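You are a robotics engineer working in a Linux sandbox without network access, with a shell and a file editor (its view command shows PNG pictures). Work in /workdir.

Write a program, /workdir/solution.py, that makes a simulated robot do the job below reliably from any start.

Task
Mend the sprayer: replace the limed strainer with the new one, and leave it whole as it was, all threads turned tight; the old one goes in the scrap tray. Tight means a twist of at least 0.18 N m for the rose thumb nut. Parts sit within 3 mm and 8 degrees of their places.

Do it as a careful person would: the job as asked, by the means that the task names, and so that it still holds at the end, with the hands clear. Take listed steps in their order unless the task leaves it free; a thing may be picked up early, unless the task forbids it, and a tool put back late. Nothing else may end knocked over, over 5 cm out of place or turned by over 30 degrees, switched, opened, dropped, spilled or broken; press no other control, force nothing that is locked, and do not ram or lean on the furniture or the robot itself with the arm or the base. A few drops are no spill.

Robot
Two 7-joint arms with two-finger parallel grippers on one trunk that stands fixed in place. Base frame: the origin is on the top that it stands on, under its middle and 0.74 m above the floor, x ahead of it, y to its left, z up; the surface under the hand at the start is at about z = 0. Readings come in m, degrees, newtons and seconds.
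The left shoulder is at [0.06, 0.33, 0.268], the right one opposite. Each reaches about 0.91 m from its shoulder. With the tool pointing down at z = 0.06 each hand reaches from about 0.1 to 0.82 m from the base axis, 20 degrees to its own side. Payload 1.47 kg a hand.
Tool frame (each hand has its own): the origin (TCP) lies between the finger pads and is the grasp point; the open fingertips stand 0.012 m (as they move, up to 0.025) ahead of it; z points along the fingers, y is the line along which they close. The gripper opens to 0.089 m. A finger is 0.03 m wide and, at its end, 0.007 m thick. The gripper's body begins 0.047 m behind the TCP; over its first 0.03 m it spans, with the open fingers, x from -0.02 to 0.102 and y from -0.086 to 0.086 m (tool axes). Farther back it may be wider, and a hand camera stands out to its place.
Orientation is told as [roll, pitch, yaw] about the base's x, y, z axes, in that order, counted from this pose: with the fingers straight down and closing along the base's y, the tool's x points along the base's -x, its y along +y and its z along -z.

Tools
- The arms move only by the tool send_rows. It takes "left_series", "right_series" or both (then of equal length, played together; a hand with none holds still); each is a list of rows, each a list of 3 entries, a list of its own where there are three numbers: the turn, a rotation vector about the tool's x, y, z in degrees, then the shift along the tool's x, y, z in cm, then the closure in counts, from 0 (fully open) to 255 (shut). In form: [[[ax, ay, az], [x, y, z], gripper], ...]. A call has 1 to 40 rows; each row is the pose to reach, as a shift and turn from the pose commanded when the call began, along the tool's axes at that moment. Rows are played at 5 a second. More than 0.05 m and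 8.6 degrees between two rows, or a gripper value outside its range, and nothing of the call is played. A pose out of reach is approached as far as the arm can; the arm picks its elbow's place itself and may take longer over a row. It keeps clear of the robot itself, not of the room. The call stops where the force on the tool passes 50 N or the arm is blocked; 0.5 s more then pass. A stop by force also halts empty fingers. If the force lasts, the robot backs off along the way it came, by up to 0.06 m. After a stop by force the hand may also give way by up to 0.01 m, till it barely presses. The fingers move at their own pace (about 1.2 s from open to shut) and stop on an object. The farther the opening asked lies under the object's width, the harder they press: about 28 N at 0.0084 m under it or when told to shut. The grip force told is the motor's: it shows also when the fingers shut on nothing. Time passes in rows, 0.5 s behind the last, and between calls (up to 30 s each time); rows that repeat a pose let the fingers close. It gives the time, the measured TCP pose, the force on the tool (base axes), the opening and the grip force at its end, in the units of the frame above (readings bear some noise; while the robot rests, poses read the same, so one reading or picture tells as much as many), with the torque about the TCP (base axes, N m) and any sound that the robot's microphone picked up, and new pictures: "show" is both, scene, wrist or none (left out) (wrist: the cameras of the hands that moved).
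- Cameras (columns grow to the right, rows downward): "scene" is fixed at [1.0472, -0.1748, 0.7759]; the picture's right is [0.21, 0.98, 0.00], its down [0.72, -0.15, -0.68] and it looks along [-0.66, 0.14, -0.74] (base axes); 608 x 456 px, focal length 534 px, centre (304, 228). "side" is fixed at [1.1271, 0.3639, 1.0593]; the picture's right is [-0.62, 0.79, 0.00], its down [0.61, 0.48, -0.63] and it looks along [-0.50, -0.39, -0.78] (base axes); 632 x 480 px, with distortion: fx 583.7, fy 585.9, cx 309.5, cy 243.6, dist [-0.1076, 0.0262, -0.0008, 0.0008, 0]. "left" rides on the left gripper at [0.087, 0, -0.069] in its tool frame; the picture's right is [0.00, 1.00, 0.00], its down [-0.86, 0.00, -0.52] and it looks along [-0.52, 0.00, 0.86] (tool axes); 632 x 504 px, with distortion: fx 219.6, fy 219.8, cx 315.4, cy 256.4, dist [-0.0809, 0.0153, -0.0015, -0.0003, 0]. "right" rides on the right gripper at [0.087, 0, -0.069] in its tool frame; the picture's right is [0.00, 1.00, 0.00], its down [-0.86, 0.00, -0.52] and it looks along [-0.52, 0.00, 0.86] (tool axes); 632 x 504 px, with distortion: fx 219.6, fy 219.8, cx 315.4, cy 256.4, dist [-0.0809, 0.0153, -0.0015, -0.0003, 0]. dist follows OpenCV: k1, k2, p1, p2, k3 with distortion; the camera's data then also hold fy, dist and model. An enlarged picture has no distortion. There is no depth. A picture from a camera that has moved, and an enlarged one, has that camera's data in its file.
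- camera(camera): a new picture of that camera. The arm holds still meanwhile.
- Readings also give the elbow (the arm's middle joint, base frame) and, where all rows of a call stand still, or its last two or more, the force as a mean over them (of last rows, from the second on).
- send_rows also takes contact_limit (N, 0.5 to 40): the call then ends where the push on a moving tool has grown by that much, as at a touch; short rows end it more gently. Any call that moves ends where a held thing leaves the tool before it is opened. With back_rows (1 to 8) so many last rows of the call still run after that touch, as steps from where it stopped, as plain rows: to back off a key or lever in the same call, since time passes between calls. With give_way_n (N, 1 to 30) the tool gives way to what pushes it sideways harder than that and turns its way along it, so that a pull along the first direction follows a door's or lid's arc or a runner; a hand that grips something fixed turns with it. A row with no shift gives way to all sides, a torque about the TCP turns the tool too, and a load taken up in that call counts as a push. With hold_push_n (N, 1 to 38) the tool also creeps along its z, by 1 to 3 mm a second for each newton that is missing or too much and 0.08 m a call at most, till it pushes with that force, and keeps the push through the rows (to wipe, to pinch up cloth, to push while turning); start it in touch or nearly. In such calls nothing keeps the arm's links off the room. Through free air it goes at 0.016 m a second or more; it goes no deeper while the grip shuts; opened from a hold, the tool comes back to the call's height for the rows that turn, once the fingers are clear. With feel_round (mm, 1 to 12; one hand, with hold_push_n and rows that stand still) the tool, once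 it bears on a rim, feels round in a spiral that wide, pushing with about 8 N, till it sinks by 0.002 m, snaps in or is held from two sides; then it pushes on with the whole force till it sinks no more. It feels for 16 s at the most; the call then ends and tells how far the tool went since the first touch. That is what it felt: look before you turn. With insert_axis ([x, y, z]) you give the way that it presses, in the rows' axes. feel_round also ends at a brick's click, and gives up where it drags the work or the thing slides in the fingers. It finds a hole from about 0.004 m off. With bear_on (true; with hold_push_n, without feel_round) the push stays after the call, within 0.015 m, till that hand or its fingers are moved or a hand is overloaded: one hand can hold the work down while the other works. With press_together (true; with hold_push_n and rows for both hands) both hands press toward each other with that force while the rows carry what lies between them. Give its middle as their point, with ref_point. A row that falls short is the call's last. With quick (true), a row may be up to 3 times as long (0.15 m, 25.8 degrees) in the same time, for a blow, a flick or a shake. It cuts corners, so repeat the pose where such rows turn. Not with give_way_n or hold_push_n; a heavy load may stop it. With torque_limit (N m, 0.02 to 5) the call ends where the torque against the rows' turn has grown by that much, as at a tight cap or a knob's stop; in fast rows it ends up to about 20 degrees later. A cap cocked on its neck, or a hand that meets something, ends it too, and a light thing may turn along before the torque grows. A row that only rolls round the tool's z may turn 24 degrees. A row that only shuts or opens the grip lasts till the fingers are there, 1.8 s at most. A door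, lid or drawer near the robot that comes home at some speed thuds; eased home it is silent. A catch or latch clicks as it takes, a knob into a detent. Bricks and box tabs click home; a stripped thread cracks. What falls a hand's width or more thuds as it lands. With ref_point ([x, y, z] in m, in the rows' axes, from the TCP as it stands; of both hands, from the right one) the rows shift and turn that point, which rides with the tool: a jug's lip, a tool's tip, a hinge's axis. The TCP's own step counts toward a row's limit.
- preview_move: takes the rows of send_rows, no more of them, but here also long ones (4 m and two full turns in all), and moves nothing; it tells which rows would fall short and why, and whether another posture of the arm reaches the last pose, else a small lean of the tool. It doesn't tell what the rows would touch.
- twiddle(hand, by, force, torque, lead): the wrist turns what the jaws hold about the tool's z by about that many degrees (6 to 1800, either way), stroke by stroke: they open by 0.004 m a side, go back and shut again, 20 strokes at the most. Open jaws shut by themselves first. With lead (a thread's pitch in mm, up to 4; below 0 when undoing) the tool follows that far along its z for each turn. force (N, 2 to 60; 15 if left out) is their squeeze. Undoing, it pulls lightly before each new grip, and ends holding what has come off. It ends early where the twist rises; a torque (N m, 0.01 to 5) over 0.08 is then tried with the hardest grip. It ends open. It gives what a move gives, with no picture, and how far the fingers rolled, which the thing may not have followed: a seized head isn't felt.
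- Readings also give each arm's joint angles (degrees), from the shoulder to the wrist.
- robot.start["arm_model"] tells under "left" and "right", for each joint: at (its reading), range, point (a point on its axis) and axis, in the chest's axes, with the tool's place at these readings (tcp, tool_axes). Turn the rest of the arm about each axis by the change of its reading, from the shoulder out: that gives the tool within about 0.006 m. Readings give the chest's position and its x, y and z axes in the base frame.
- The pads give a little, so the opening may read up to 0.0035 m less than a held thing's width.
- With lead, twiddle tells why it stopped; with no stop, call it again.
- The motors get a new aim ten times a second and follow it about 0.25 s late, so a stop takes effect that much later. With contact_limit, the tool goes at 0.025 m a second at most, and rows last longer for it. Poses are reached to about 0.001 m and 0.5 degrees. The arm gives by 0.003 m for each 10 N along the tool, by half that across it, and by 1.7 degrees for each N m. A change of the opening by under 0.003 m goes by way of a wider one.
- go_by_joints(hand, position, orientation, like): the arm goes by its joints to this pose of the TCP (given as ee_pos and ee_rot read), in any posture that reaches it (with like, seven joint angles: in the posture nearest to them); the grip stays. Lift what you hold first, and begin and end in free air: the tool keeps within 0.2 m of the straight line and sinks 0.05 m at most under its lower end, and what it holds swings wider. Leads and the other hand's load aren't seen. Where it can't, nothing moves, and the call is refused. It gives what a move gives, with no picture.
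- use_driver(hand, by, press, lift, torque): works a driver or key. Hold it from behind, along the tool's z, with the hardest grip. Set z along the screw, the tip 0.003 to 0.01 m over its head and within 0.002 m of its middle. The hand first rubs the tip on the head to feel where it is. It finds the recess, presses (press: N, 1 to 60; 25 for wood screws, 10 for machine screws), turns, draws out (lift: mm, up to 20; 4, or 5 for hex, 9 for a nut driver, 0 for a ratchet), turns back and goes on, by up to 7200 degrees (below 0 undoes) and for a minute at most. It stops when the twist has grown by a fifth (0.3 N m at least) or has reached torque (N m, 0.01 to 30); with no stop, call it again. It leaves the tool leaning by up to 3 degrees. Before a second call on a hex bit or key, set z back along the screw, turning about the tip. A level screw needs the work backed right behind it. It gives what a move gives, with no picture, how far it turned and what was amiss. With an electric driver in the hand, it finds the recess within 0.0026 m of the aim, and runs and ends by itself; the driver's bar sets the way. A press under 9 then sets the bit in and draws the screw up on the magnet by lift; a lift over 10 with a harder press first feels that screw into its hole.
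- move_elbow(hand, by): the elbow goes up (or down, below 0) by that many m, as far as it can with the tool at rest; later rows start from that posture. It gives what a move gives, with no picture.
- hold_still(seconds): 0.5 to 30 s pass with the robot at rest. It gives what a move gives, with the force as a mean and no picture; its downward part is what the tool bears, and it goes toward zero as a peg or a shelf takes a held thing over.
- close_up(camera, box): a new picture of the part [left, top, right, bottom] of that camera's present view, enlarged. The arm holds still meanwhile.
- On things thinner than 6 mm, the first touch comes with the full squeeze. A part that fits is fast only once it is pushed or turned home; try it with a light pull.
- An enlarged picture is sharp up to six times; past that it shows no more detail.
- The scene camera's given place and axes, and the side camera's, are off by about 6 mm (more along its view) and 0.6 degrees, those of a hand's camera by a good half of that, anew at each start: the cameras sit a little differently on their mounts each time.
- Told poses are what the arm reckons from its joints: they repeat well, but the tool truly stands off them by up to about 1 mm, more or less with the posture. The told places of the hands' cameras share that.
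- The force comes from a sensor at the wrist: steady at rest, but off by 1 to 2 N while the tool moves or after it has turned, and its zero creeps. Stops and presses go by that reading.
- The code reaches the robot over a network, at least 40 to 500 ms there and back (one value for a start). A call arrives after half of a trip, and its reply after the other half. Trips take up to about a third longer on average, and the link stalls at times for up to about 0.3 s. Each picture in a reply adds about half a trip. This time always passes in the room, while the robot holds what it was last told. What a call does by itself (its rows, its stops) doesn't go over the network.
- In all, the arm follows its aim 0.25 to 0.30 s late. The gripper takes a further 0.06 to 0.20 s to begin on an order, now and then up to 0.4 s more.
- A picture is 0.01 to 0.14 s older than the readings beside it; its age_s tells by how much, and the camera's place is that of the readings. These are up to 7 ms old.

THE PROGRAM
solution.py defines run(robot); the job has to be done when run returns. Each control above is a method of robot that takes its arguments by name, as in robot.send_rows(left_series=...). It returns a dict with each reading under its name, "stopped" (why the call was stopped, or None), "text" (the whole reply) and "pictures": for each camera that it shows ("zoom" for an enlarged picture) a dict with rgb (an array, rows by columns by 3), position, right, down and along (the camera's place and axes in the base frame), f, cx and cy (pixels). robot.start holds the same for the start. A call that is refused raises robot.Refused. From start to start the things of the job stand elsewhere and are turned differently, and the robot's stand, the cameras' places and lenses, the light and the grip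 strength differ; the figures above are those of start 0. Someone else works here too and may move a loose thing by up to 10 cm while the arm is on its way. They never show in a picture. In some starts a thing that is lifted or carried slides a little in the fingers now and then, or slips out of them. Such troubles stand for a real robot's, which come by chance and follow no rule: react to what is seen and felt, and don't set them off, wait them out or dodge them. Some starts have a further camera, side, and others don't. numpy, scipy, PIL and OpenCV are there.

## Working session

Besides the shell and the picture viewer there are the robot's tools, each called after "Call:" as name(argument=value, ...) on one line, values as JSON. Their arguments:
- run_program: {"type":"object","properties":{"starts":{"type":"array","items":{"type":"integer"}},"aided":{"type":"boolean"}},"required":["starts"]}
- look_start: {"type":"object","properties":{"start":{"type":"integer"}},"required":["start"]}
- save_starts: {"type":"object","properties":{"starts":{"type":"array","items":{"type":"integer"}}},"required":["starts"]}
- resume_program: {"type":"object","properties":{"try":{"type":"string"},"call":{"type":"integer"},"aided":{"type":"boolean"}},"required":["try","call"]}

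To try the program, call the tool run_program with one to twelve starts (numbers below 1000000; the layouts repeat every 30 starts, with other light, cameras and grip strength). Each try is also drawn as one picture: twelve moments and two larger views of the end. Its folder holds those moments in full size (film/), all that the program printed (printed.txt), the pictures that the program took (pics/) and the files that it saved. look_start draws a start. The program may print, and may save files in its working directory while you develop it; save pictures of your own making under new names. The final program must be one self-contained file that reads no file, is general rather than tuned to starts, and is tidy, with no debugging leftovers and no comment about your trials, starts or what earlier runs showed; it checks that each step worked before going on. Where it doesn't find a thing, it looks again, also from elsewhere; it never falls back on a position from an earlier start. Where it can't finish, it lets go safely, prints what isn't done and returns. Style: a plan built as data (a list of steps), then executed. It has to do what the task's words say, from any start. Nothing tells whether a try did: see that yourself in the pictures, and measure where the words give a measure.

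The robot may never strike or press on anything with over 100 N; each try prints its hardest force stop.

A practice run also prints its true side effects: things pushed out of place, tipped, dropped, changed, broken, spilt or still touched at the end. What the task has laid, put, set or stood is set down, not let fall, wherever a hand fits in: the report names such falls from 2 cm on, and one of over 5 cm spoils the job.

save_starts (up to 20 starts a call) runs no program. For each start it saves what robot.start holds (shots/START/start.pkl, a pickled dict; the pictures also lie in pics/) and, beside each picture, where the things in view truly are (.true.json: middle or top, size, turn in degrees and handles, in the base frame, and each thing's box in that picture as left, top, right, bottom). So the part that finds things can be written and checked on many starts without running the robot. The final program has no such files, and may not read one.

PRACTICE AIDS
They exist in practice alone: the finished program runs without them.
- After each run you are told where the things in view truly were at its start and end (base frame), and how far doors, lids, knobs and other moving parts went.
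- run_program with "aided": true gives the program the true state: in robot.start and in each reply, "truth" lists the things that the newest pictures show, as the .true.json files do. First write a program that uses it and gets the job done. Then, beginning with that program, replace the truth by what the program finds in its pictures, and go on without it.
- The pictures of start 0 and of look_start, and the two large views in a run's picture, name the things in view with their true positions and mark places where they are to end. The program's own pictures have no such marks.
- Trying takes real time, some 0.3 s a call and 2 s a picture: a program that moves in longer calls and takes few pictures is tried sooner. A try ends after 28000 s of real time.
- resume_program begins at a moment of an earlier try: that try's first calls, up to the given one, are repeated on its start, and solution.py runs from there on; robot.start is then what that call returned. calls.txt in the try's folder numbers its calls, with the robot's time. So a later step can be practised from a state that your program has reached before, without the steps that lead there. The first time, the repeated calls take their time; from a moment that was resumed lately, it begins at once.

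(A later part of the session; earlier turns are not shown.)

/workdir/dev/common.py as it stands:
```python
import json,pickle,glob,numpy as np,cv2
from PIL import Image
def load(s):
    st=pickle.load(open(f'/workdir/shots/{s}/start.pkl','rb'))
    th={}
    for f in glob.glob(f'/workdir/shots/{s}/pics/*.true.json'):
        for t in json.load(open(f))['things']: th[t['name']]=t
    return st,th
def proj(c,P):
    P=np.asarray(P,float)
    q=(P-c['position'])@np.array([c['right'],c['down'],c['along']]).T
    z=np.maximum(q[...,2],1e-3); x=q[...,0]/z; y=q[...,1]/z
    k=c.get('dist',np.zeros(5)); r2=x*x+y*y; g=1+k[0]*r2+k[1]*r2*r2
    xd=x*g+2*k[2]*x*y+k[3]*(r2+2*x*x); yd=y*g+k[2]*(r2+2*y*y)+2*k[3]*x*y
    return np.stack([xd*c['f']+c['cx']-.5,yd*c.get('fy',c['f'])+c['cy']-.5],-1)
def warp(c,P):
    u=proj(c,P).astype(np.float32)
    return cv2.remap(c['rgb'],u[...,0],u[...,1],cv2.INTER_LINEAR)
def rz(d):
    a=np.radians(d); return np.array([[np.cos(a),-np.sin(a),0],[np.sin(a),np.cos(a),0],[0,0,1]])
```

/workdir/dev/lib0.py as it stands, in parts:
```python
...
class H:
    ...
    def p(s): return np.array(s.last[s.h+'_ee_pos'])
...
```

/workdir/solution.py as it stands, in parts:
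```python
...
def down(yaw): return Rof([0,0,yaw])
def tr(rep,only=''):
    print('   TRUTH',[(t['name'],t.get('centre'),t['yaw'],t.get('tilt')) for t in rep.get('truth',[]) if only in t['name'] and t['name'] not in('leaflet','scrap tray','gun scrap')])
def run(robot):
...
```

```bash
mkdir -p /workdir/src; cd /workdir; cat > src/a_head.py <<'EOF'
"""Mend the sprayer: exchange its limed strainer for the new one.

A strainer, the rose and a thumb nut sit on one upright stud. One hand does
the whole job while the other is raised out of its way. Things are found by
their colour and then measured by fitting their outlines in enlarged pictures
of the hand's camera. PLAN, at the end of the file, lists the steps.

Lengths are in metres, angles in degrees, forces in N and twists in N m.
"""
from dataclasses import dataclass, field
from functools import cached_property
from itertools import product
from typing import Callable, NamedTuple

import cv2
import numpy as np
from scipy.spatial.transform import Rotation

UP = np.array([0.0, 0.0, 1.0])


class Setback(Exception):
    """A step did not work out; it may be tried again."""


# ------------------------------------------------------------------ the things

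@dataclass(frozen=True)
class Part:
    """A round part. Depths count from its top face along its axis."""
    name: str
    colour: str
    radius: float
    height: float
    bands: tuple            # depths of the edges that run round its wall
    top_rings: tuple        # (radius, depth) of the circles seen from above
    bottom_rings: tuple     # the same, seen from below
    seat: float = 0.0       # height of its underside when it rests on the stud
    bite: float = 0.0       # depth to which the fingertips reach

    @property
    def waist(self):
        """Depth of the middle of the wall: the point that a pose refers to."""
        return self.bands[-1] / 2

    @property
    def foot(self):
        """Distance from the waist to the underside."""
        return self.height - self.waist


def strainer(name, colour):
    return Part(name, colour, 0.012, 0.022, (0.0008, 0.004, 0.019, 0.022),
                ((0.0112, 0), (0.0045, 0), (0.00375, 0.0008)),
                ((0.0112, 0.022), (0.0045, 0.022), (0.00375, 0.0212)),
                seat=0.081, bite=0.018)


OLD = strainer("limed strainer", "beige")
NEW = strainer("new strainer", "green")
ROSE = Part("rose", "blue", 0.029, 0.033, (0.0008, 0.003, 0.033),
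            ((0.0282, 0), (0.0048, 0), (0.004, 0.0008)),
            ((0.029, 0.033), (0.0265, 0.033)), seat=0.075, bite=0.024)
NUT = Part("thumb nut", "brass", 0.0127, 0.016, (0.0008, 0.010),
           ((0.0121, 0), (0.0039, 0), (0.0033, 0.0006)),
           ((0.009, 0.016), (0.0039, 0.016), (0.0033, 0.0154)),
           seat=0.1145, bite=0.0125)
STUD = Part("stud", "brass", 0.0029, 0.011, (0.001, 0.011), ((0.002, 0),), ())

STUD_TOP = 0.121
ROSE_TOP = ROSE.seat + ROSE.height
PITCH = 0.001
PLATE_TOP = 0.006
TIGHT, TIGHT_AIM = 0.18, 0.28

TRAY_HALF, TRAY_TOP, TRAY_FLOOR = (0.065, 0.05), 0.028, 0.004

LEAFLET_WIDTH, LEAFLET_DEPTH, LEAFLET_TOP, LEAFLET_LEAN = 0.42, 0.193, 0.265, 0.135
LEAFLET_INK = np.array([[float(c) for c in row] for row in """
    .3332432223443323413323331.1
    12.......23.....2632....1342
    12.......12....13632....1572
    .....483...................2
    ...3398521...11..11..2441.12
    ..1555542....65..53..5662163
    ..587441.....32.263..5882462
    .35753.......223663...535662
    ...22.......2223631..2334422
    .........1..2333221..3333322
    14.....252........2334243331
    12.....352.....1..1..2332..1
    ...........141692.1..5763..1
    .....1.....47798531..5873..1
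    ....55...1.3764541...5863..1
    ....11..431787441....5763..1
    ...133115335753......5663..1
    ...3334663..22....1..5663..1
    ...4555642........1..3442111
    1111111111111111111111111111
    """.replace(".", "0").split()], np.float32)

# Hue range, then saturation range.
COLOURS = {
    "green": (100, 170, 0.35, 2.0),
    "blue": (203, 245, 0.48, 2.0),
    "red": (-20, 11, 0.45, 2.0),
    "brass": (29, 62, 0.42, 2.0),
    "beige": (28, 70, 0.15, 0.55),
}


class Pose(NamedTuple):
    """Where a part is: the middle of its wall and its axis, bottom to top."""
    centre: np.ndarray
    axis: np.ndarray


class Place(NamedTuple):
    """Where something stands on the bench, and how it is turned."""
    x: float
    y: float
    yaw: float


# ------------------------------------------------------------------- geometry

def unit(vectors):
    return vectors / np.maximum(np.linalg.norm(vectors, axis=-1, keepdims=True), 1e-9)


def wrap(angle):
    return (angle + 180) % 360 - 180


def angle_between(a, b):
    return float(np.degrees(np.arccos(np.clip(np.dot(a, b), -1, 1))))


def rotation(vector):
    return Rotation.from_rotvec(vector, degrees=True).as_matrix()


def rotation_vector(matrix):
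    return Rotation.from_matrix(matrix).as_rotvec(degrees=True)


def swing(a, b):
    """Rotation vector of the least turn that takes direction a to b."""
    return unit(np.cross(a, b)) * angle_between(a, b)


def heading(yaw):
    """Level unit vectors for one or many yaw angles."""
    yaw = np.radians(yaw)
    return np.stack([np.cos(yaw), np.sin(yaw), np.zeros_like(yaw)], -1)


def at_height(point, z):
    return np.array([point[0], point[1], z])


def flat_distance(a, b):
    return float(np.hypot(a[0] - b[0], a[1] - b[1]))


def placed(places, points):
    """Points of a thing's own frame in the base frame, for one or many places."""
    places, points = np.asarray(places, float), np.asarray(points, float)
    along = heading(places[..., 2])[..., None, :]
    origin = (places * [1, 1, 0])[..., None, :]
    return origin + points[:, :1] * along + points[:, 1:2] * np.cross(UP, along) + points[:, 2:] * UP


def seen_from(place, points):
    """Points of the base frame in a thing's own frame."""
    return (np.asarray(points) - at_height(place, 0)) @ rotation(UP * place.yaw)


def grid(*ranges):
    return np.stack(np.meshgrid(*ranges, indexing="ij"), -1).reshape(-1, len(ranges))


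def spread(reach, step):
    """Evenly spaced values from -reach to reach, zero among them."""
    count = int(round(reach / step))
    return np.arange(-count, count + 1) * step


def best_of(score, candidates, count):
    """The candidates with the highest scores, best first."""
    values = np.concatenate([score(candidates[i:i + 2000]) for i in range(0, len(candidates), 2000)])
    return candidates[np.argsort(-values)[:count]]


def climb(score, start, steps, halvings):
    """Pattern search for a nearby maximum; gives its place and its value."""
    moves = np.array(list(product((0, -1, 1), repeat=len(start))))
    best, steps = np.array(start, float), np.array(steps, float)
    for _ in range(40):
        values = score(best + moves * steps)
        choice = int(np.argmax(values))
        best += moves[choice] * steps
        if choice == 0:
            if halvings == 0:
                break
            steps, halvings = steps / 2, halvings - 1
    return best, float(values[choice])
EOF
cat > src/b_vision.py <<'EOF'


# --------------------------------------------------------------------- seeing

def ramp(values, start, width):
    return np.clip((values - start) / width + 0.5, 0, 1)


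def blurred(image, sigma):
    return cv2.GaussianBlur(image, (0, 0), max(float(sigma), 0.3))


def white_balance(rgb):
    """Channel gains that make the grey things in a picture neutral."""
    image = rgb.astype(np.float32) / 255
    _, saturation, value = cv2.split(cv2.cvtColor(image, cv2.COLOR_RGB2HSV))
    greys = image[(saturation < 0.25) & (value > 0.2) & (value < 0.95)]
    if len(greys) < 1000:
        return np.ones(3, np.float32)
    return 1 / np.median(greys / greys.mean(1, keepdims=True), 0)


class View:
    """A picture with its camera. mount corrects the camera's told place and axes."""

    def __init__(self, camera, picture, gains, mount):
        told = np.array([picture["right"], picture["down"], picture["along"]], float).T
        self.camera = camera
        self.origin = picture["position"] + told @ mount[:3]
        self.axes = told @ rotation(mount[3:])
        self.focal = np.array([picture["f"], picture.get("fy", picture["f"])])
        self.middle = np.array([picture["cx"], picture["cy"]]) - 0.5
        self.distortion = picture.get("dist", np.zeros(5))
        self.image = picture["rgb"].astype(np.float32) * (gains / 255).astype(np.float32)
        self.size = np.array(self.image.shape[1::-1])
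        self._tints, self._edges = {}, {}

    def project(self, points):
        x, y, z = np.moveaxis((points - self.origin) @ self.axes, -1, 0)
        x, y = x / np.maximum(z, 1e-3), y / np.maximum(z, 1e-3)
        k1, k2, p1, p2, _ = self.distortion
        r2 = x * x + y * y
        if k1 or k2:
            gain = 1 + r2 * (k1 + k2 * r2)
            x, y = (x * gain + 2 * p1 * x * y + p2 * (r2 + 2 * x * x),
                    y * gain + 2 * p2 * x * y + p1 * (r2 + 2 * y * y))
        pixels = np.stack([x, y], -1) * self.focal + self.middle
        return np.where(((z > 0.01) & (r2 < 5))[..., None], pixels, -1000.0)

    def inside(self, pixels):
        return np.all((pixels >= 0) & (pixels <= self.size - 1), -1)

    def scale(self, point):
        """Pixels per metre at a point."""
        return self.focal[0] / np.linalg.norm(point - self.origin)

    def onto_height(self, point, z):
        """Slides a point along its line of sight to a known height."""
        ray = point - self.origin
        return self.origin + ray * (z - self.origin[2]) / ray[2]

    @cached_property
    def hsv(self):
        return cv2.split(cv2.cvtColor(blurred(self.image, 0.8), cv2.COLOR_RGB2HSV))

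    def tint(self, colour):
        """For each pixel, how much it has that colour, from 0 to 1."""
        if colour not in self._tints:
            hue, saturation, value = self.hsv
            low, high, pale, deep = COLOURS[colour]
            off = np.abs(wrap(hue - (low + high) / 2))
            self._tints[colour] = (ramp(off, (high - low) / 2, -6) * ramp(saturation, pale, 0.1)
                                   * ramp(saturation, deep, -0.1) * ramp(value, 0.09, 0.06))
        return self._tints[colour]

    @cached_property
    def _edge_field(self):
        """Edge strength, evened out locally, times (cos, sin) of twice the normal's angle."""
        logs = np.log(blurred(self.image, 1.3) + 0.08)
        grey = logs.mean(2, keepdims=True)
        layers = np.concatenate([grey, 1.5 * (logs - grey)], 2)
        dx, dy = (cv2.Sobel(layers, cv2.CV_32F, *order) / 8 for order in ((1, 0), (0, 1)))
        xx, yy, xy = (dx * dx).sum(2), (dy * dy).sum(2), (dx * dy).sum(2)
        strength = np.sqrt(xx + yy) + 1e-6
        grain = 0.005 + 2.5 * np.median(strength)
        peak = cv2.dilate(strength, np.ones((7, 7), np.uint8))
        weight = 1 / (peak ** 2 + grain ** 2)
        return np.stack([(xx - yy) * weight, 2 * xy * weight], -1).astype(np.float32)

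    def edges(self, sigma):
        """The edge field, spread over about sigma pixels."""
        sigma = max(1, round(sigma))
        if sigma not in self._edges:
            self._edges[sigma] = blurred(self._edge_field, sigma) * float(np.hypot(1, sigma / 1.5))
        return self._edges[sigma]


def sample(image, pixels):
    """Bilinear values of an image at an array of pixels; zero outside it."""
    flat = pixels.reshape(-1, 2).astype(np.float32)
    padded = np.concatenate([flat, np.zeros((-len(flat) % 512, 2), np.float32)])
    values = cv2.remap(image, padded.reshape(-1, 512, 2), None, cv2.INTER_LINEAR)
    return values.reshape(len(padded), -1)[:len(flat)].reshape(pixels.shape[:-1] + image.shape[2:])


def outline(part, from_above):
    """Points and tangents of a part's visible edges, and points on its wall.

    They are given about its waist, with x toward the camera and z on its axis.
    """
    def arc(radius, depth, angles):
        out = heading(angles)
        return radius * out + (part.waist - depth) * UP, np.cross(UP, out)

    rings = part.top_rings if from_above else part.bottom_rings
    bands = part.bands if part is not STUD else ()
    curves = [arc(r, depth, np.arange(0, 360, 10 if r > 0.6 * part.radius else 24)) for r, depth in rings]
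    curves += [arc(part.radius, depth, spread(70, 10)) for depth in bands]
    depths = np.linspace(part.bands[0], part.bands[-1], 12)[1:-1]
    for depth in depths:
        curves.append((arc(part.radius, depth, np.array([-84.0, 84.0]))[0], np.array([UP, UP])))
    wall = np.concatenate([arc(part.radius, depth, spread(60, 20))[0] for depth in depths[1::2]])
    if part is not ROSE:
        radius, depth = rings[0]
        wall = np.concatenate([wall, arc(0.75 * radius, depth, np.arange(0, 360, 12))[0]])
    points, tangents = (np.concatenate(column) for column in zip(*curves))
    return points, tangents, wall


def match(view, part, poses, slack):
    """How well the edges and the colour agree with poses (rows of centre and axis)."""
    centres, axes = poses[:, :3], unit(poses[:, 3:])
    sight = view.origin - centres
    rise = np.sum(sight * axes, 1)
    near = unit(sight - rise[:, None] * axes)
    frames = np.stack([near, np.cross(axes, near), axes], 1)
    edges = view.edges(slack * view.scale(np.round(centres.mean(0), 2)))
    edge, colour = np.zeros(len(poses)), np.zeros(len(poses))
    for from_above in (True, False):
        rows = (rise > 0) == from_above
        if rows.any():
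            points, tangents, wall = (local @ frames[rows] for local in outline(part, from_above))
            centre = centres[rows, None]
            pixels = view.project(centre + points)
            u, v = np.moveaxis(unit(view.project(centre + points + 1e-4 * tangents) - pixels), -1, 0)
            found = sample(edges, pixels)
            edge[rows] = np.tanh(found[..., 0] * (v * v - u * u) - found[..., 1] * 2 * u * v).mean(1)
            colour[rows] = sample(view.tint(part.colour), view.project(centre + wall)).mean(1)
    return edge, colour


class Fit(NamedTuple):
    pose: Pose
    edge: float
    colour: float

    @property
    def good(self):
        return self.edge > 0.25 and self.colour > 0.2

    @property
    def merit(self):
        return self.edge + 0.3 * self.colour


def refine(view, part, pose, shifts, turns):
    """Fits a part's outline near a pose, free along shifts and about turns."""
    shifts, turns = np.reshape(shifts, (-1, 3)), np.reshape(turns, (-1, 3))
    top = pose.centre + part.waist * pose.axis

    def poses(values):
        axes = unit(pose.axis + np.cross(values[:, len(shifts):] @ turns, pose.axis))
        return np.hstack([top + values[:, :len(shifts)] @ shifts - part.waist * axes, axes])

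    values = np.zeros(len(shifts) + len(turns))
    for slack, step, weight in ((0.0008, 0.001, 0.3), (0.0003, 0.0004, 0.1), (0.00012, 0.0002, 0.0)):
        steps = [step] * len(shifts) + [step / part.radius] * len(turns)
        values, _ = climb(lambda v: np.dot((1, weight), match(view, part, poses(v), slack)), values, steps, 1)
    found = poses(values[None])
    edge, colour = match(view, part, found, 0.0002)
    return Fit(Pose(found[0, :3], found[0, 3:]), float(edge[0]), float(colour[0]))


def fit_part(view, part, guesses, shifts, turns=()):
    """The best fit that the most promising of many guessed poses lead to."""
    starts = best_of(lambda poses: np.dot((1, 0.5), match(view, part, poses, 0.001)), guesses, 3)
    fits = [refine(view, part, Pose(start[:3], start[3:]), shifts, turns) for start in starts]
    return max(fits, key=lambda fit: fit.merit)


def guesses_round(centre, axis, reach, step=0.002):
    """Poses on a level grid round a centre."""
    centres = centre + grid(spread(reach, step), spread(reach, step), [0.0])
    return np.hstack([centres, np.broadcast_to(axis, centres.shape)])


def fit_upright(view, part, centre, reach):
    """Fits a part that stands upright at a known height."""
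    return fit_part(view, part, guesses_round(centre, UP, reach, min(0.002, reach / 4)), np.eye(3)[:2])


def behind_leaflet(leaflet, origin, points):
    """Which points the leaflet's sheet hides from a camera."""
    eye, ends = seen_from(leaflet, origin), seen_from(leaflet, points)
    normal = np.array([0, -LEAFLET_TOP, LEAFLET_LEAN])
    with np.errstate(divide="ignore", invalid="ignore"):
        share = (eye @ normal) / ((eye - ends) @ normal)
        hit = eye + (ends - eye) * share[..., None]
    return ((share > 0) & (share < 1.05) & (np.abs(hit[..., 0]) < LEAFLET_WIDTH / 2 + 0.015)
            & (hit[..., 2] > 0.02) & (hit[..., 2] < LEAFLET_TOP + 0.01))


def sightings(views, colour, radius, height, leaflet=None):
    """Places where blobs of a colour and size show: (point, best view), best first."""
    cell = 0.004
    xs, ys = np.arange(-0.35, 1.05, cell), np.arange(-0.9, 0.9, cell)
    points = grid(xs, ys, [height]).reshape(len(xs), len(ys), 3)
    answers = []
    for view in views:
        tint = sample(view.tint(colour), view.project(points))
        if leaflet is not None:
            tint[behind_leaflet(leaflet, view.origin, points)] = 0
        blob = blurred(tint, 0.7 * radius / cell) - 1.2 * blurred(tint, 2.2 * radius / cell)
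        answers.append(blurred(cv2.dilate(np.clip(blob, 0, 1), np.ones((5, 5), np.uint8)), 2))
    total, found = np.sum(answers, 0), []
    while len(found) < 5 and total.max() > 0.06:
        index = np.unravel_index(np.argmax(total), total.shape)
        order = np.argsort([-answer[index] for answer in answers])
        found.append((points[index], [views[k] for k in order if answers[k][index] > 0.03]))
        total[np.linalg.norm(points - points[index], axis=-1) < 0.025 + radius] = 0
    return found


def find_handle(views, axis):
    """The yaw at which the sprayer's black handle leaves its head."""
    yaws = np.arange(-180.0, 180.0, 2.0)
    places = grid([axis[0]], [axis[1]], yaws)
    spine = placed(places, grid(np.linspace(0.06, 0.17, 12), spread(0.008, 0.008), [0.056]))
    darkness = np.zeros(len(yaws))
    for view in views:
        value = view.hsv[2]
        dark = ramp(value / np.median(value), 0.45, -0.3) * ramp(view.hsv[1], 0.4, -0.1)
        seen = sample(dark, view.project(spine)).mean(1)
        darkness += seen - 0.5 * (np.roll(seen, 12) + np.roll(seen, -12))
    return float(yaws[np.argmax(darkness)]), float(darkness.max())


def find_leaflet(views, near):
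    """The middle of the leaflet's front edge, by its print, and how well that agrees."""
    def scorer(shrink):
        ink = cv2.resize(LEAFLET_INK, None, fx=1 / shrink, fy=1 / shrink, interpolation=cv2.INTER_AREA)
        up, across = ((np.arange(n) + 0.5) / n for n in ink.shape)
        up, across = grid(1 - up, across - 0.5).T
        sheet = np.stack([across * LEAFLET_WIDTH, up * LEAFLET_LEAN, up * LEAFLET_TOP], 1)
        shades = [-np.log(0.1 + blurred(view.image.mean(2), 0.006 * shrink * view.scale(near)))
                  for view in views]

        def score(places):
            points, total = placed(places, sheet), np.zeros(len(places))
            normals = unit(LEAFLET_LEAN * UP + LEAFLET_TOP * heading(places[:, 2] - 90))
            for view, shade in zip(views, shades):
                rows = np.sum(unit(view.origin - points.mean(1)) * normals, 1) > 0.2
                if rows.any():
                    pixels = view.project(points[rows])
                    weights = view.inside(pixels)
                    count = weights.sum(1, keepdims=True) + 1e-6
                    a, b = (weights * (v - (weights * v).sum(1, keepdims=True) / count)
                            for v in (sample(shade, pixels), ink.ravel()))
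                    agreement = (a * b).sum(1) / np.sqrt(((a * a).sum(1) + 0.1) * (b * b).sum(1) + 1e-6)
                    total[rows] += np.maximum(agreement, 0) ** 3 * weights.mean(1)
            return total
        return score

    places = grid(near[0] + spread(0.45, 0.025), near[1] + spread(0.45, 0.025), np.arange(0, 360, 10.0))
    coarse, fine = scorer(2), scorer(1)
    starts = [climb(coarse, start, (0.012, 0.012, 5), 1)[0] for start in best_of(coarse, places, 12)]
    place, value = max((climb(fine, start, (0.008, 0.008, 3), 2) for start in starts), key=lambda r: r[1])
    return Place(*place), value


def fit_tray(views, near):
    """The tray's place near a point, and how well its red outline agrees."""
    def border(margin, z):
        a, b, t = TRAY_HALF[0] + margin, TRAY_HALF[1] + margin, spread(0.8, 0.2)
        return np.concatenate([grid(a * t, [-b, b], [z]), grid([-a, a], b * t, [z])])

    reds = [blurred(view.tint("red"), 0.0015 * view.scale(near)) for view in views]

    def score(places):
        total = np.zeros(len(places))
        for view, red in zip(views, reds):
            rim, beside, below = (sample(red, view.project(placed(places, border(*shape))))
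                                  for shape in ((-0.004, TRAY_TOP), (0.005, TRAY_TOP), (0.005, 0)))
            total += rim.mean(1) - np.minimum(beside, below).mean(1)
        return total / len(views)

    places = grid(near[0] + spread(0.06, 0.006), near[1] + spread(0.06, 0.006), np.arange(0, 180, 10.0))
    place, value = max((climb(score, start, (0.003, 0.003, 4), 2) for start in best_of(score, places, 4)),
                       key=lambda result: result[1])
    return Place(*place), value


def solve_mount(views, points, height):
    """How a hand camera sits off its told place, from views of one point at a known height.

    Gives the correction, the point and the largest disagreement that is left.
    """
    rows, sides = [np.diag([1 / 0.004] * 3 + [1 / 0.4] * 3 + [0, 0])], [np.zeros(8)]
    for view, point in zip(views, points):
        ray = unit(point - view.origin)
        weight = (np.eye(3) - 0.75 * np.outer(ray, ray)) / 0.0002
        turning = np.radians(np.cross(view.axes.T, point - view.origin).T)
        rows.append(weight @ np.hstack([view.axes, turning, -np.eye(3)[:, :2]]))
        sides.append(weight @ (height * UP - point))
    matrix, side = np.vstack(rows), np.concatenate(sides)
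    answer = np.linalg.lstsq(matrix, side, rcond=None)[0]
    return answer[:6], at_height(answer[6:], height), 0.0002 * np.abs(matrix @ answer - side)[8:].max()
EOF
cat > dev/t_coarse.py <<'EOF'
import sys,time; sys.path.insert(0,'dev')
from common import load
exec(open('src/a_head.py').read()+open('src/b_vision.py').read())
np.set_printoptions(precision=3,suppress=True)
for s in map(int,sys.argv[1:]):
    st,th=load(s); t=time.time()
    V=[View(n,p,white_balance(p['rgb']),np.zeros(6)) for n,p in st['pictures'].items() if s%2==0 or n!='side']
    R=np.array(th['spray rose']['centre'])
    sr=sightings(V,'blue',0.025,0.09)
    ax=sr[0][0]
    h,hv=find_handle(V,ax); t1=time.time()
    L,lv=find_leaflet(V,ax); t2=time.time()
    T=th.get('leaflet'); le=None
    if T: le=(np.round((placed(L,[[0,0.0965,0]])[0]-T['centre'])[:2]*1000),round(wrap(L.yaw-T['yaw'])))
    sn=sightings(V,'green',0.012,0.014,L)
    stt=sightings(V,'red',0.05,0.02,L)
    tp,tv=fit_tray(stt[0][1],stt[0][0]); G=th['gun scrap']
    print(s,'rose',[round(flat_distance(p,R)*1000) for p,_ in sr],'handle',round(wrap(h-th['spray rose']['yaw']-90)),round(hv,2),'leaf',le,round(lv,2),'new',[round(flat_distance(p,th['new strainer']['centre'])*1000) for p,_ in sn],'tray',round(flat_distance(tp,G['top'])*1000),round(wrap(2*(tp.yaw-G['yaw']))/2),round(tv,2),'t',round(t2-t1,1),round(time.time()-t,1))
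EOF
python3 dev/t_coarse.py {0..19}
```

```text
0 rose [22, 634, 30, 46, 412] handle 6 2.16 leaf (array([7., 3.]), 0) 1.2 new [3, 36, 35, 40, 40] tray 8 0 0.78 t 2.6 3.5
1 rose [8, 47, 386, 52, 58] handle 6 1.61 leaf (array([-2., -2.]), -1) 1.39 new [7, 45, 31, 33, 43] tray 2 0 0.84 t 2.0 2.5
2 rose [14, 371, 633, 43, 47] handle 8 2.73 leaf (array([1., 3.]), 1) 2.0 new [4, 41, 38, 34, 36] tray 4 -1 0.75 t 2.6 3.3
3 rose [14, 48, 382, 38, 56] handle 6 1.58 leaf (array([-6., -0.]), 0) 1.01 new [7, 44, 32, 44] tray 2 1 0.78 t 2.0 2.5
4 rose [27, 415, 35, 38, 340] handle 10 1.24 leaf (array([-2., -8.]), -1) 0.99 new [5, 36, 38, 33, 43] tray 1 2 0.55 t 2.4 3.1
5 rose [22, 30, 357, 312] handle -2 1.25 leaf (array([9., 5.]), 0) 0.78 new [2, 37, 39] tray 3 0 0.7 t 2.1 2.6
6 rose [23, 38, 50, 434, 63] handle 50 0.95 leaf None 0.06 new [6, 37, 37, 32, 43] tray 6 -1 0.62 t 2.4 2.9
7 rose [22, 40, 46, 62, 315] handle -2 1.0 leaf (array([11.,  9.]), 2) 0.8 new [2, 39] tray 0 0 0.73 t 2.0 2.5
8 rose [22, 35, 435, 433, 52] handle -3 1.72 leaf (array([ 4., -2.]), 0) 1.23 new [2, 38, 36, 39, 40] tray 1 0 0.74 t 2.3 3.0
9 rose [14, 513, 696, 429, 45] handle 6 1.88 leaf (array([-1.,  1.]), 1) 0.49 new [9, 47, 32] tray 3 0 0.89 t 1.7 2.2
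10 rose [12, 38, 326, 62, 494] handle 6 1.76 leaf (array([-8.,  0.]), 0) 1.09 new [8, 45, 36, 30, 44] tray 1 0 0.63 t 2.1 2.7
11 rose [12, 300, 51, 45, 62] handle 4 1.63 leaf (array([-7., -1.]), 1) 0.74 new [3, 37, 36, 39] tray 3 0 0.99 t 1.7 2.2
12 rose [15, 40, 54, 63, 37] handle -2 2.43 leaf (array([6., 6.]), 0) 1.08 new [5, 32, 35, 39, 43] tray 9 -2 0.52 t 2.1 2.7
13 rose [33, 462, 408, 53, 644] handle -4 1.71 leaf (array([ 12., -18.]), -1) 0.68 new [6, 33, 41, 32, 42] tray 1 -1 0.63 t 1.8 2.3
14 rose [8, 44, 56, 409, 586] handle -2 3.11 leaf (array([ 21., -16.]), 0) 0.7 new [6, 32, 44, 38, 35] tray 7 2 0.77 t 2.3 3.0
15 rose [14, 446, 352, 40, 60] handle 4 1.59 leaf (array([-7., -8.]), 0) 0.92 new [3, 40, 35, 38] tray 2 1 0.66 t 1.8 2.2
16 rose [17, 51, 45, 37, 67] handle 4 2.73 leaf (array([-4.,  0.]), 0) 0.85 new [8, 30, 37, 45, 40] tray 5 0 0.61 t 2.4 3.0
17 rose [30, 342, 254, 58, 59] handle -3 1.16 leaf (array([-5., -1.]), 0) 0.53 new [3, 39, 39, 36, 36] tray 26 0 0.9 t 1.7 2.1
18 rose [18, 46, 456, 42, 65] handle 8 2.66 leaf (array([-0., -7.]), -1) 1.2 new [4, 34, 35, 41, 41] tray 9 0 0.77 t 2.3 3.0
19 rose [14, 616, 916, 294, 51] handle 1 1.74 leaf (array([2., 2.]), 0) 1.6 new [11, 27, 48] tray 2 0 0.95 t 2.1 2.6
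```

```bash
cd /workdir; sed -i 's/< 0.025 + radius\] = 0/< 0.04 + radius] = 0/; s/(point, best view), best first/(point, views that show it), best first/' src/b_vision.py
cat >> src/b_vision.py <<'EOF'


class Eyes:
    """Takes pictures, and keeps what is known about each camera."""

    def __init__(self, robot, arms):
        self.robot, self.arms = robot, arms
        self.first = robot.start["pictures"]
        self.gains = {name: white_balance(picture["rgb"]) for name, picture in self.first.items()}
        self.mounts = {name: np.zeros(6) for name in self.first}
        self.first_tools = {side: arm.tool for side, arm in arms.items()}

    def view(self, camera, picture):
        return View(camera, picture, self.gains[camera], self.mounts[camera])

    def first_views(self):
        return [self.view(camera, picture) for camera, picture in self.first.items()]

    def look(self, camera):
        return self.view(camera, self.robot.camera(camera=camera)["pictures"][camera])

    def zoom(self, camera, point, reach):
        """An enlarged picture that shows about that far round a point."""
        wide = self.view(camera, self.first[camera])
        if camera in self.arms:
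            point = self.first_tools[camera].outward(self.arms[camera].tool.inward(point))
        sight = unit(point - wide.origin)
        across = unit(np.cross(sight, wide.axes[:, 1]))
        ring = reach * heading(np.arange(0, 360, 45))[:, :2] @ [across, np.cross(sight, across)]
        pixels = wide.project(point + ring)
        low = np.clip(pixels.min(0), 0, wide.size - 24)
        high = np.clip(pixels.max(0), low + 24, wide.size)
        reply = self.robot.close_up(camera=camera, box=[*low.tolist(), *high.tolist()])
        return self.view(camera, reply["pictures"]["zoom"])
EOF
cat > src/c_bench.py <<'EOF'


# ------------------------------------------------------------------ the bench

SHOULDERS = {"left": np.array([0.06, 0.33, 0.268]), "right": np.array([0.06, -0.33, 0.268])}


class Block(NamedTuple):
    """An obstacle that stands on the bench: a rectangle, widened by a margin."""
    place: Place
    middle: tuple
    half: tuple
    margin: float
    top: float

    def beside(self, points):
        out = np.abs(seen_from(self.place, points)[..., :2] - self.middle) - self.half
        return np.linalg.norm(np.maximum(out, 0), axis=-1) + np.minimum(out.max(-1), 0) - self.margin

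    def distance(self, points):
        beside, above = self.beside(points), points[..., 2] - self.top
        return np.hypot(np.maximum(beside, 0), np.maximum(above, 0)) + np.minimum(np.maximum(beside, above), 0)


def post(point, radius, top):
    return Block(Place(point[0], point[1], 0.0), (0, 0), (0, 0), radius, top)


ROBOT_BODY = [post((0, 0), 0.025, 1.0), Block(Place(0, 0, 0), (0, 0), (0.03, 0), 0.045, 0.11),
              *(post(shoulder, 0.065, 0.2) for shoulder in SHOULDERS.values())]


@dataclass
class Bench:
    """What is known about where everything is."""
    stud: np.ndarray = None         # the point on the bench under the stud
    handle: float = None            # yaw of the sprayer's handle
    leaflet: Place = None
    tray: Place = None
    on_stud: list = field(default_factory=lambda: [OLD, ROSE, NUT])
    loose: dict = field(default_factory=dict)

    def along_handle(self, middle, half, top):
        return Block(Place(*self.stud[:2], self.handle), middle, half, 0, top)

    def floors(self):
        """The raised surfaces on which a part can rest."""
        found = []
        if self.handle is not None:
            found.append(self.along_handle((0.075, 0), (0.125, 0.06), PLATE_TOP))
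        if self.tray is not None:
            found.append(Block(self.tray, (0, 0), TRAY_HALF, 0, TRAY_FLOOR))
        return found

    def floor(self, point, reach=0.0):
        """Height of the highest surface within reach of a point."""
        return max([block.top for block in self.floors() if block.beside(point) < reach], default=0.0)

    def in_tray(self, point):
        return bool(np.all(np.abs(seen_from(self.tray, point)[:2]) < TRAY_HALF))

    def blocks(self, skip):
        found = list(ROBOT_BODY)
        if self.stud is not None:
            found += [post(self.stud, 0.03, OLD.seat), post(self.stud, STUD.radius, STUD_TOP)]
            found += [post(self.stud, part.radius, part.seat + part.height) for part in self.on_stud]
        if self.handle is not None:
            found.append(self.along_handle((0.115, -0.01), (0.095, 0.036), 0.075))
        if self.tray is not None:
            a, b = TRAY_HALF
            for sign in (-1, 1):
                found.append(Block(self.tray, (sign * (a - 0.002), 0), (0, b), 0.002, TRAY_TOP))
                found.append(Block(self.tray, (0, sign * (b - 0.002)), (a, 0), 0.002, TRAY_TOP))
        return found + [post(pose.centre, part.radius + 0.002, pose.centre[2] + part.radius)
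                        for part, pose in self.loose.items() if part is not skip]

    def distance(self, points, skip=None):
        """From each point to the nearest thing that stands on the bench."""
        distances = [block.distance(points) for block in self.blocks(skip)]
        if self.leaflet is not None:
            local = seen_from(self.leaflet, points)
            front = local @ unit(np.array([0, -LEAFLET_TOP, LEAFLET_LEAN]))
            back = (local - [0, LEAFLET_DEPTH, 0]) @ unit(np.array([0, LEAFLET_TOP, LEAFLET_DEPTH - LEAFLET_LEAN]))
            section = np.max([front, back, local[..., 2] - LEAFLET_TOP], 0)
            end = np.abs(local[..., 0]) - LEAFLET_WIDTH / 2
            distances.append(np.where(end > 0, np.hypot(end, np.maximum(section, 0)), section) - 0.01)
        return np.min(distances, 0)
EOF
cat > src/d_arm.py <<'EOF'


# ------------------------------------------------------------------- the arms

FULL_OPENING = 0.0897
PAD_WIDTH = 0.03
UPPER_ARM, FOREARM = 0.2977, 0.3512
ROLL_LIMIT = 135.0
HAND_CAMERA = np.array([0.087, 0.0, -0.069])


class Slipped(Setback):
    """The part that was held has left the fingers."""


class Tool(NamedTuple):
    """A pose of the tool: its TCP, and its axes as columns."""
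    position: np.ndarray
    axes: np.ndarray

    def outward(self, point):
        return self.position + self.axes @ point

    def inward(self, point):
        return self.axes.T @ (point - self.position)

    def shifted(self, shift):
        return Tool(self.position + shift, self.axes)

    def backed_off(self, distance):
        return self.shifted(-distance * self.axes[:, 2])


class Load(NamedTuple):
    """A part in the fingers, with its pose in the tool's frame."""
    part: Part
    pose: Pose


def tool_axes(yaw, tilt=0.0):
    """Fingers down with the camera on the side of yaw, then leant so that the camera rises."""
    out, sine, cosine = heading(yaw), np.sin(np.radians(tilt)), np.cos(np.radians(tilt))
    return np.column_stack([cosine * out + sine * UP, np.cross(out, UP), sine * out - cosine * UP])


def fingertip(opening):
    """How far the fingertips stand ahead of the TCP."""
    return float(np.interp(opening, (0, 0.024, 0.04, 0.059, 0.075, 0.089),
                           (0.0243, 0.025, 0.024, 0.0212, 0.017, 0.012)))


def finger_balls(opening):
    """Balls (x, y, z, radius) in the tool's frame that cover the fingers."""
    half, tip = opening / 2, fingertip(opening)
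    finger = [(x, half + y, tip - back, radius) for x in (-0.011, 0, 0.011)
              for y, back, radius in ((0.004, 0.005, 0.005), (0.006, 0.018, 0.007), (0.009, 0.035, 0.008))]
    return np.array([(x, side * y, z, radius) for x, y, z, radius in finger for side in (-1, 1)])


def hand_balls(opening):
    """The same for the knuckles, the gripper's body, its camera and the wrist."""
    half = opening / 2
    paired = [(0, half + 0.018, -0.035, 0.014), (0, half + 0.03, -0.058, 0.014),
              (0, 0.032, -0.068, 0.024), (0, 0.018, -0.105, 0.036), (0.089, 0.008, -0.075, 0.02)]
    single = [(0, 0, -0.068, 0.024), (-0.044, 0, -0.093, 0.02), (-0.044, 0, -0.113, 0.02),
              (0.06, 0, -0.105, 0.015), *((0, 0, z, 0.048) for z in (-0.15, -0.19, -0.23, -0.27))]
    return np.array(single + [(x, side * y, z, radius) for x, y, z, radius in paired for side in (-1, 1)])


class Arm:
    """One arm: its readings, its moves, and what it needs to keep clear of the bench."""

    def __init__(self, robot, side, bench):
        self.robot, self.side, self.bench = robot, side, bench
        self.shoulder = SHOULDERS[side]
        self.reading = robot.start
        self.aim = self.tool            # the pose that is commanded
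        self.opening = FULL_OPENING     # the opening that is commanded
        self.load = None

    # readings

    @property
    def tool(self):
        turn = Rotation.from_euler("xyz", self.reading[f"{self.side}_ee_rot"], degrees=True)
        return Tool(np.array(self.reading[f"{self.side}_ee_pos"]), turn.as_matrix() @ tool_axes(180.0))

    @property
    def width(self):
        return self.reading[f"{self.side}_width"]

    @property
    def twist(self):
        """The torque on the tool about the vertical."""
        return self.reading[f"{self.side}_moment"][2]

    def grips(self, part):
        return abs(self.width - 2 * part.radius) < 0.0045

    # the arm's shape

    def bearing(self, point):
        return float(np.degrees(np.arctan2(point[1] - self.shoulder[1], point[0] - self.shoulder[0])))

    def stance(self, tool, roll_near=0.0):
        """A pose as the shoulder sees it: distance, bearing, height, two leans and roll."""
        bearing, lean = self.bearing(tool.position), swing(-UP, tool.axes[:, 2])
        camera_side = rotation(-lean) @ tool.axes[:, 0]
        roll = np.degrees(np.arctan2(camera_side[1], camera_side[0])) - bearing
        return np.array([flat_distance(tool.position, self.shoulder), bearing, tool.position[2],
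                         *(rotation(-UP * bearing) @ lean)[:2], roll_near + wrap(roll - roll_near)])

    def tool_at(self, stance):
        distance, bearing, height, lean_x, lean_y, roll = stance
        return Tool(at_height(self.shoulder + distance * heading(bearing), height),
                    rotation(UP * bearing) @ rotation([lean_x, lean_y, 0]) @ tool_axes(roll))

    @property
    def present_stance(self):
        last_joint = self.reading[f"{self.side}_joint angles"][6]
        return self.stance(self.aim, last_joint if self.side == "left" else -last_joint)

    def assess(self, tools, opening, skip=None, fingers=True, loaded=False):
        """For each pose: the least gap to anything, and how far the wrist is from the shoulder."""
        positions, axes = (np.array(column) for column in zip(*tools))
        out, pointing = unit((positions - self.shoulder) * [1, 1, 0]), axes[:, :, 2]
        wrist = positions - 0.247 * pointing - 0.076 * unit(np.cross(pointing, np.cross(out, pointing)))
        span = np.linalg.norm(wrist - self.shoulder, axis=1, keepdims=True)
        line = (wrist - self.shoulder) / span
        along = (UPPER_ARM ** 2 - FOREARM ** 2 + span ** 2) / (2 * span)
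        rise = np.sqrt(np.maximum(UPPER_ARM ** 2 - along ** 2, 0))
        elbow = self.shoulder + along * line + rise * unit(np.cross(line, np.cross(UP, out)))
        forearm = wrist[:, None] + np.linspace(0, 1, 8)[:, None] * (elbow - wrist)[:, None]
        gaps = [self.bench.distance(forearm, skip) - 0.055, forearm[..., 2] - 0.065]

        def spots(balls):
            return positions[:, None] + balls[:, :3] @ axes.transpose(0, 2, 1)

        balls = hand_balls(opening)
        gaps.append(spots(balls)[..., 2] - balls[:, 3] + 0.006)
        if fingers:
            balls = np.vstack([balls, finger_balls(opening)])
        if loaded:
            part, pose = self.load
            balls = np.vstack([balls, [*pose.centre, np.hypot(part.radius, part.foot)]])
        gaps.append(self.bench.distance(spots(balls), skip) - balls[:, 3])
        ahead = np.sum((wrist - self.shoulder) * out, 1) > 0.06
        return np.hstack(gaps).min(1), np.where(ahead, span[:, 0], 0.0)

    def strain(self, tools, opening, skip=None, fingers=True):
        """How awkward each pose is; infinite where it is blocked or out of reach."""
        gaps, spans = self.assess(tools, opening, skip, fingers)
        rolls = np.array([self.stance(tool)[5] for tool in tools])
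        cost = (50 * np.maximum(0.025 - gaps, 0) + 25 * np.maximum(spans - 0.625, 0)
                + 15 * np.maximum(0.18 - spans, 0) + np.abs(rolls - self.present_stance[5]) / 400)
        possible = (gaps > 0.003) & (spans > 0.142) & (spans < 0.642) & (np.abs(rolls) < ROLL_LIMIT + 20)
        return np.where(possible, cost, np.inf)

    # rows

    def rows(self, tools):
        closure = int(np.clip(round(255 * (1 - self.opening / FULL_OPENING)), 0, 255))
        return [[rotation_vector(self.aim.axes.T @ tool.axes).round(4).tolist(),
                 (100 * self.aim.inward(tool.position)).round(4).tolist(), closure] for tool in tools]

    def reaches(self, tools):
        thinned = tools[::-1][::len(tools) // 40 + 1][::-1]
        try:
            reply = self.robot.preview_move(**{f"{self.side}_series": self.rows(thinned)})
        except self.robot.Refused:
            return False
        return "every row is in reach" in reply["text"]

    def play(self, tools, **limits):
        """Plays up to 40 poses. Tells whether one of the limits ended the move."""
        self.reading = self.robot.send_rows(**{f"{self.side}_series": self.rows(tools)}, **limits)
        stopped, short = self.reading["stopped"], "out of reach" in self.reading["text"]
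        if stopped and "on the row's line" in stopped:
            way = unit(tools[-1].position - self.aim.position)
            self.aim = tools[-1].shifted(way * np.dot(self.tool.position - tools[-1].position, way))
        elif stopped or short or "hold_push_n" in limits:
            self.aim = self.tool
        else:
            self.aim = tools[-1]
        if self.load and not self.grips(self.load.part):
            raise Slipped(f"the {self.load.part.name} left the fingers")
        if short:
            raise Setback("the arm fell short of a pose")
        if stopped and not limits:
            raise Setback(stopped)
        return bool(stopped)

    def follow(self, tools):
        """Moves through free air, and corrects the record of the commanded pose by the readings."""
        for first in range(0, len(tools), 40):
            self.play(tools[first:first + 40])
        turn = rotation_vector(self.tool.axes @ self.aim.axes.T)
        self.aim = Tool(0.7 * self.aim.position + 0.3 * self.tool.position, rotation(0.3 * turn) @ self.aim.axes)

    # simple moves

    def line(self, goal, step=0.02, start=None):
        start = start or self.aim
        shift, turn = goal.position - start.position, rotation_vector(goal.axes @ start.axes.T)
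        count = int(max(np.linalg.norm(shift) / step, np.linalg.norm(turn) / 7)) + 1
        return [Tool(start.position + shift * share, rotation(turn * share) @ start.axes)
                for share in np.arange(1, count + 1) / count]

    def glide(self, goal):
        self.follow(self.line(goal))

    def feel(self, shift, force, speed):
        """Shifts the tool till it meets that force. Tells whether it did."""
        tools = self.line(self.aim.shifted(shift), speed / 5)
        return any(self.play(tools[first:first + 40], contact_limit=force) for first in range(0, len(tools), 40))

    def set_opening(self, opening):
        self.opening = opening
        self.play([self.aim])

    def release(self, opening):
        self.load = None
        self.set_opening(opening)

    def roll(self, angle, opening, rise=0.0, step=23.0, **limits):
        """Sets the fingers, then turns about the tool's axis, counter-clockwise seen from above."""
        count = int(np.ceil(max(abs(angle), 1) / step))
        shares = np.arange(0 if opening != self.opening else 1, count + 1) / count
        self.opening = opening
        return self.play([Tool(self.aim.backed_off(rise * share).position,
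                               self.aim.axes @ rotation(-UP * angle * share)) for share in shares], **limits)

    # longer ways

    def ways(self, goal):
        """Clear ways to a pose, round the shoulder and over what is between; the lowest first."""
        start, end = self.present_stance, self.stance(goal)
        opening = self.width if self.load else max(self.width, self.opening)
        heights = [0.0] + [z for z in np.arange(0.08, 0.39, 0.03) if z > min(start[2], end[2])]
        for height in heights:
            corners = np.array([start, start, end, end])
            corners[1:3, 2] = np.maximum(corners[1:3, 2], height)
            stances = [start]
            for a, b in zip(corners, corners[1:]):
                change = b - a
                length = np.linalg.norm([change[0], np.radians(change[1]) * max(a[0], b[0]), change[2]])
                turn = abs(change[1] + change[5]) + np.hypot(*change[3:5])
                turn += abs(change[5]) * np.radians(max(np.hypot(*a[3:5]), np.hypot(*b[3:5])))
                count = int(np.ceil(max(length / 0.035, turn / 8)))
                stances += [a + change * (k + 1) / count for k in range(count)]
            tools = [self.tool_at(stance) for stance in stances]
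            halfway = [self.tool_at((a + b) / 2) for a, b in zip(stances, stances[1:])]
            gaps, spans = self.assess([tools[0], goal] + tools + halfway, opening, loaded=bool(self.load))
            ends = np.array([tool.position for tool in (tools[0], goal)])
            away = np.linalg.norm([tool.position - ends for tool in tools + halfway], axis=2)
            wanted = np.minimum(0.02, (gaps[:2] - 0.003 + 0.1 * np.maximum(away - 0.1, 0)).min(1))
            if np.all(gaps[2:] >= wanted) and spans.max() <= max(0.645, spans[0]):
                yield tools[1:] or [goal]

    def travel(self, goal, then=None, opening=None):
        """Goes to a pose if it can, and if the pose then can be reached from there."""
        self.opening = opening or self.opening
        onward = self.line(then, start=goal) if then else []
        for _, way in zip(range(2), self.ways(goal)):
            if self.reaches(way + onward):
                self.follow(way)
                return True
        return False

    def park(self):
        """Raises the hand in front of its own shoulder, out of the other arm's way."""
        roll = float(np.clip(self.present_stance[5], -ROLL_LIMIT, ROLL_LIMIT))
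        inward = -np.sign(self.shoulder[1])
        stances = [(0.28, 15 * inward, 0.6, 0, 0, roll), (0.33, 15 * inward, 0.5, 0, 0, roll)]
        if self.aim.position[2] < 0.49 and not any(self.travel(self.tool_at(stance)) for stance in stances):
            raise Setback(f"the {self.side} arm cannot get out of the way")
EOF
cat > src/e_job.py <<'EOF'


# -------------------------------------------------------------------- the job

TILTS = (0, 15, -15, 30, -30, 42, -38, 52, 60)
FIRM, LIGHT = 0.0095, 0.0045     # how far the opening asked lies under a part's width
HOVER = 0.05


def lean_of(axis):
    """The tilt at which the tool holds upright a part whose axis, in the tool's frame, is this."""
    return float(np.degrees(np.arctan2(axis[0], -axis[2])))


def resting_tilt(lean):
    """The tilt at which to set such a part down, and the quarter turns that it then lacks."""
    for quarters in (0, 1, -1, 2):
        tilt = wrap(lean + 90 * quarters)
        if min(TILTS) - 12 <= tilt <= max(TILTS) + 12:
            return float(np.clip(tilt, min(TILTS), max(TILTS))), abs(quarters)


def grasp_pose(part, centre, yaw, tilt, floor):
    """The tool's pose that has the pads on a part's wall and their low corner off the floor."""
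    axes, slope = tool_axes(yaw, tilt), np.radians(max(abs(tilt), 0.01))
    side = -1 if tilt < 0 else 1
    depth = min(part.bite - part.waist + 0.004 * np.sin(slope), max(centre[2] - floor - 0.003, 0.001))
    behind = depth * np.tan(slope)
    ahead = min(depth / np.tan(slope), PAD_WIDTH / np.cos(slope) - behind)
    offset = (0.5 + 0.25 * np.sin(slope)) * (ahead + behind) - behind
    corner = centre - depth * UP - side * offset * heading(yaw)
    return Tool(corner - axes @ [-side * PAD_WIDTH / 2, 0, fingertip(2 * part.radius)], axes)


def opening_for(part):
    return 2 * part.radius + 0.018


class Job:
    """The skills of which the plan is made. Each checks its result or raises Setback."""

    def __init__(self, robot):
        self.bench = Bench()
        self.arms = {side: Arm(robot, side, self.bench) for side in SHOULDERS}
        self.arm = self.arms["right"]
        self.eyes = Eyes(robot, self.arms)
        self.overviews = self.eyes.first_views()
        self.rolls = (-ROLL_LIMIT, ROLL_LIMIT)      # how far the hand can roll over the stud

    # looking

    def close_up(self, point, reach):
        return self.eyes.zoom(self.arm.side, point, reach)

    def fresh_views(self, near):
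        """New pictures, first from where the hand is and then from above other places."""
        fixed = [camera for camera in self.eyes.first if camera not in self.arms]
        yield [self.eyes.look(camera) for camera in [self.arm.side] + fixed]
        self.park_other_arm()
        distance = float(np.clip(flat_distance(near, self.arm.shoulder), 0.25, 0.6))
        bearing = self.arm.bearing(near)
        stances = [(distance, bearing, roll) for roll in (120, 0, -120)]
        stances += [(0.4, float(np.clip(bearing + aside, -55, 55)), roll) for aside in (-30, 30) for roll in (-90, 90)]
        for distance, bearing, roll in stances:
            if self.arm.travel(self.arm.tool_at((distance, bearing, 0.33, 0, 0, roll))):
                yield [self.eyes.look(camera) for camera in [self.arm.side] + fixed]

    def seated(self, part):
        """Where a part's centre is when it rests on the stud."""
        return self.bench.stud + (part.seat + part.foot) * UP

    def fit_resting(self, view, part, near, reach):
        """Fits a loose part near a point, whether it stands, lies or is upside down."""
        floor = self.bench.floor(near)
        upright = fit_upright(view, part, view.onto_height(near, floor + part.foot), reach)
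        if upright.good and upright.edge > 0.42:
            return upright
        lying = view.onto_height(near, floor + part.radius)
        guesses = np.vstack([guesses_round(lying, axis, reach, 0.003) for axis in heading(np.arange(0, 360, 15))])
        fits = [upright, fit_part(view, part, guesses, np.eye(3)[:2], UP)]
        guesses = guesses_round(view.onto_height(near, floor + part.waist), -UP, reach)
        fits.append(fit_part(view, part, guesses, np.eye(3)[:2]))
        return max(fits, key=lambda fit: fit.merit + 0.02 * fit.pose.axis[2])

    def spot_part(self, views, part):
        for point, seen_by in sightings(views, part.colour, part.radius, part.radius, self.bench.leaflet):
            for wide in seen_by[:2]:
                view = self.eyes.zoom(wide.camera, point, 2 * part.radius + 0.02)
                fit = self.fit_resting(view, part, point, part.radius + 0.012)
                if fit.good:
                    self.bench.loose[part] = fit.pose
                    return True
        return False

    def spot_sprayer(self, views):
        for point, seen_by in sightings(views, ROSE.colour, ROSE.radius, ROSE.seat + ROSE.foot):
            for wide in sorted(seen_by[:3], key=lambda view: np.linalg.norm(view.origin - point)):
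                fit = fit_upright(self.eyes.zoom(wide.camera, point, 0.08), ROSE, point, 0.05)
                if fit.good:
                    self.bench.stud = at_height(fit.pose.centre, 0)
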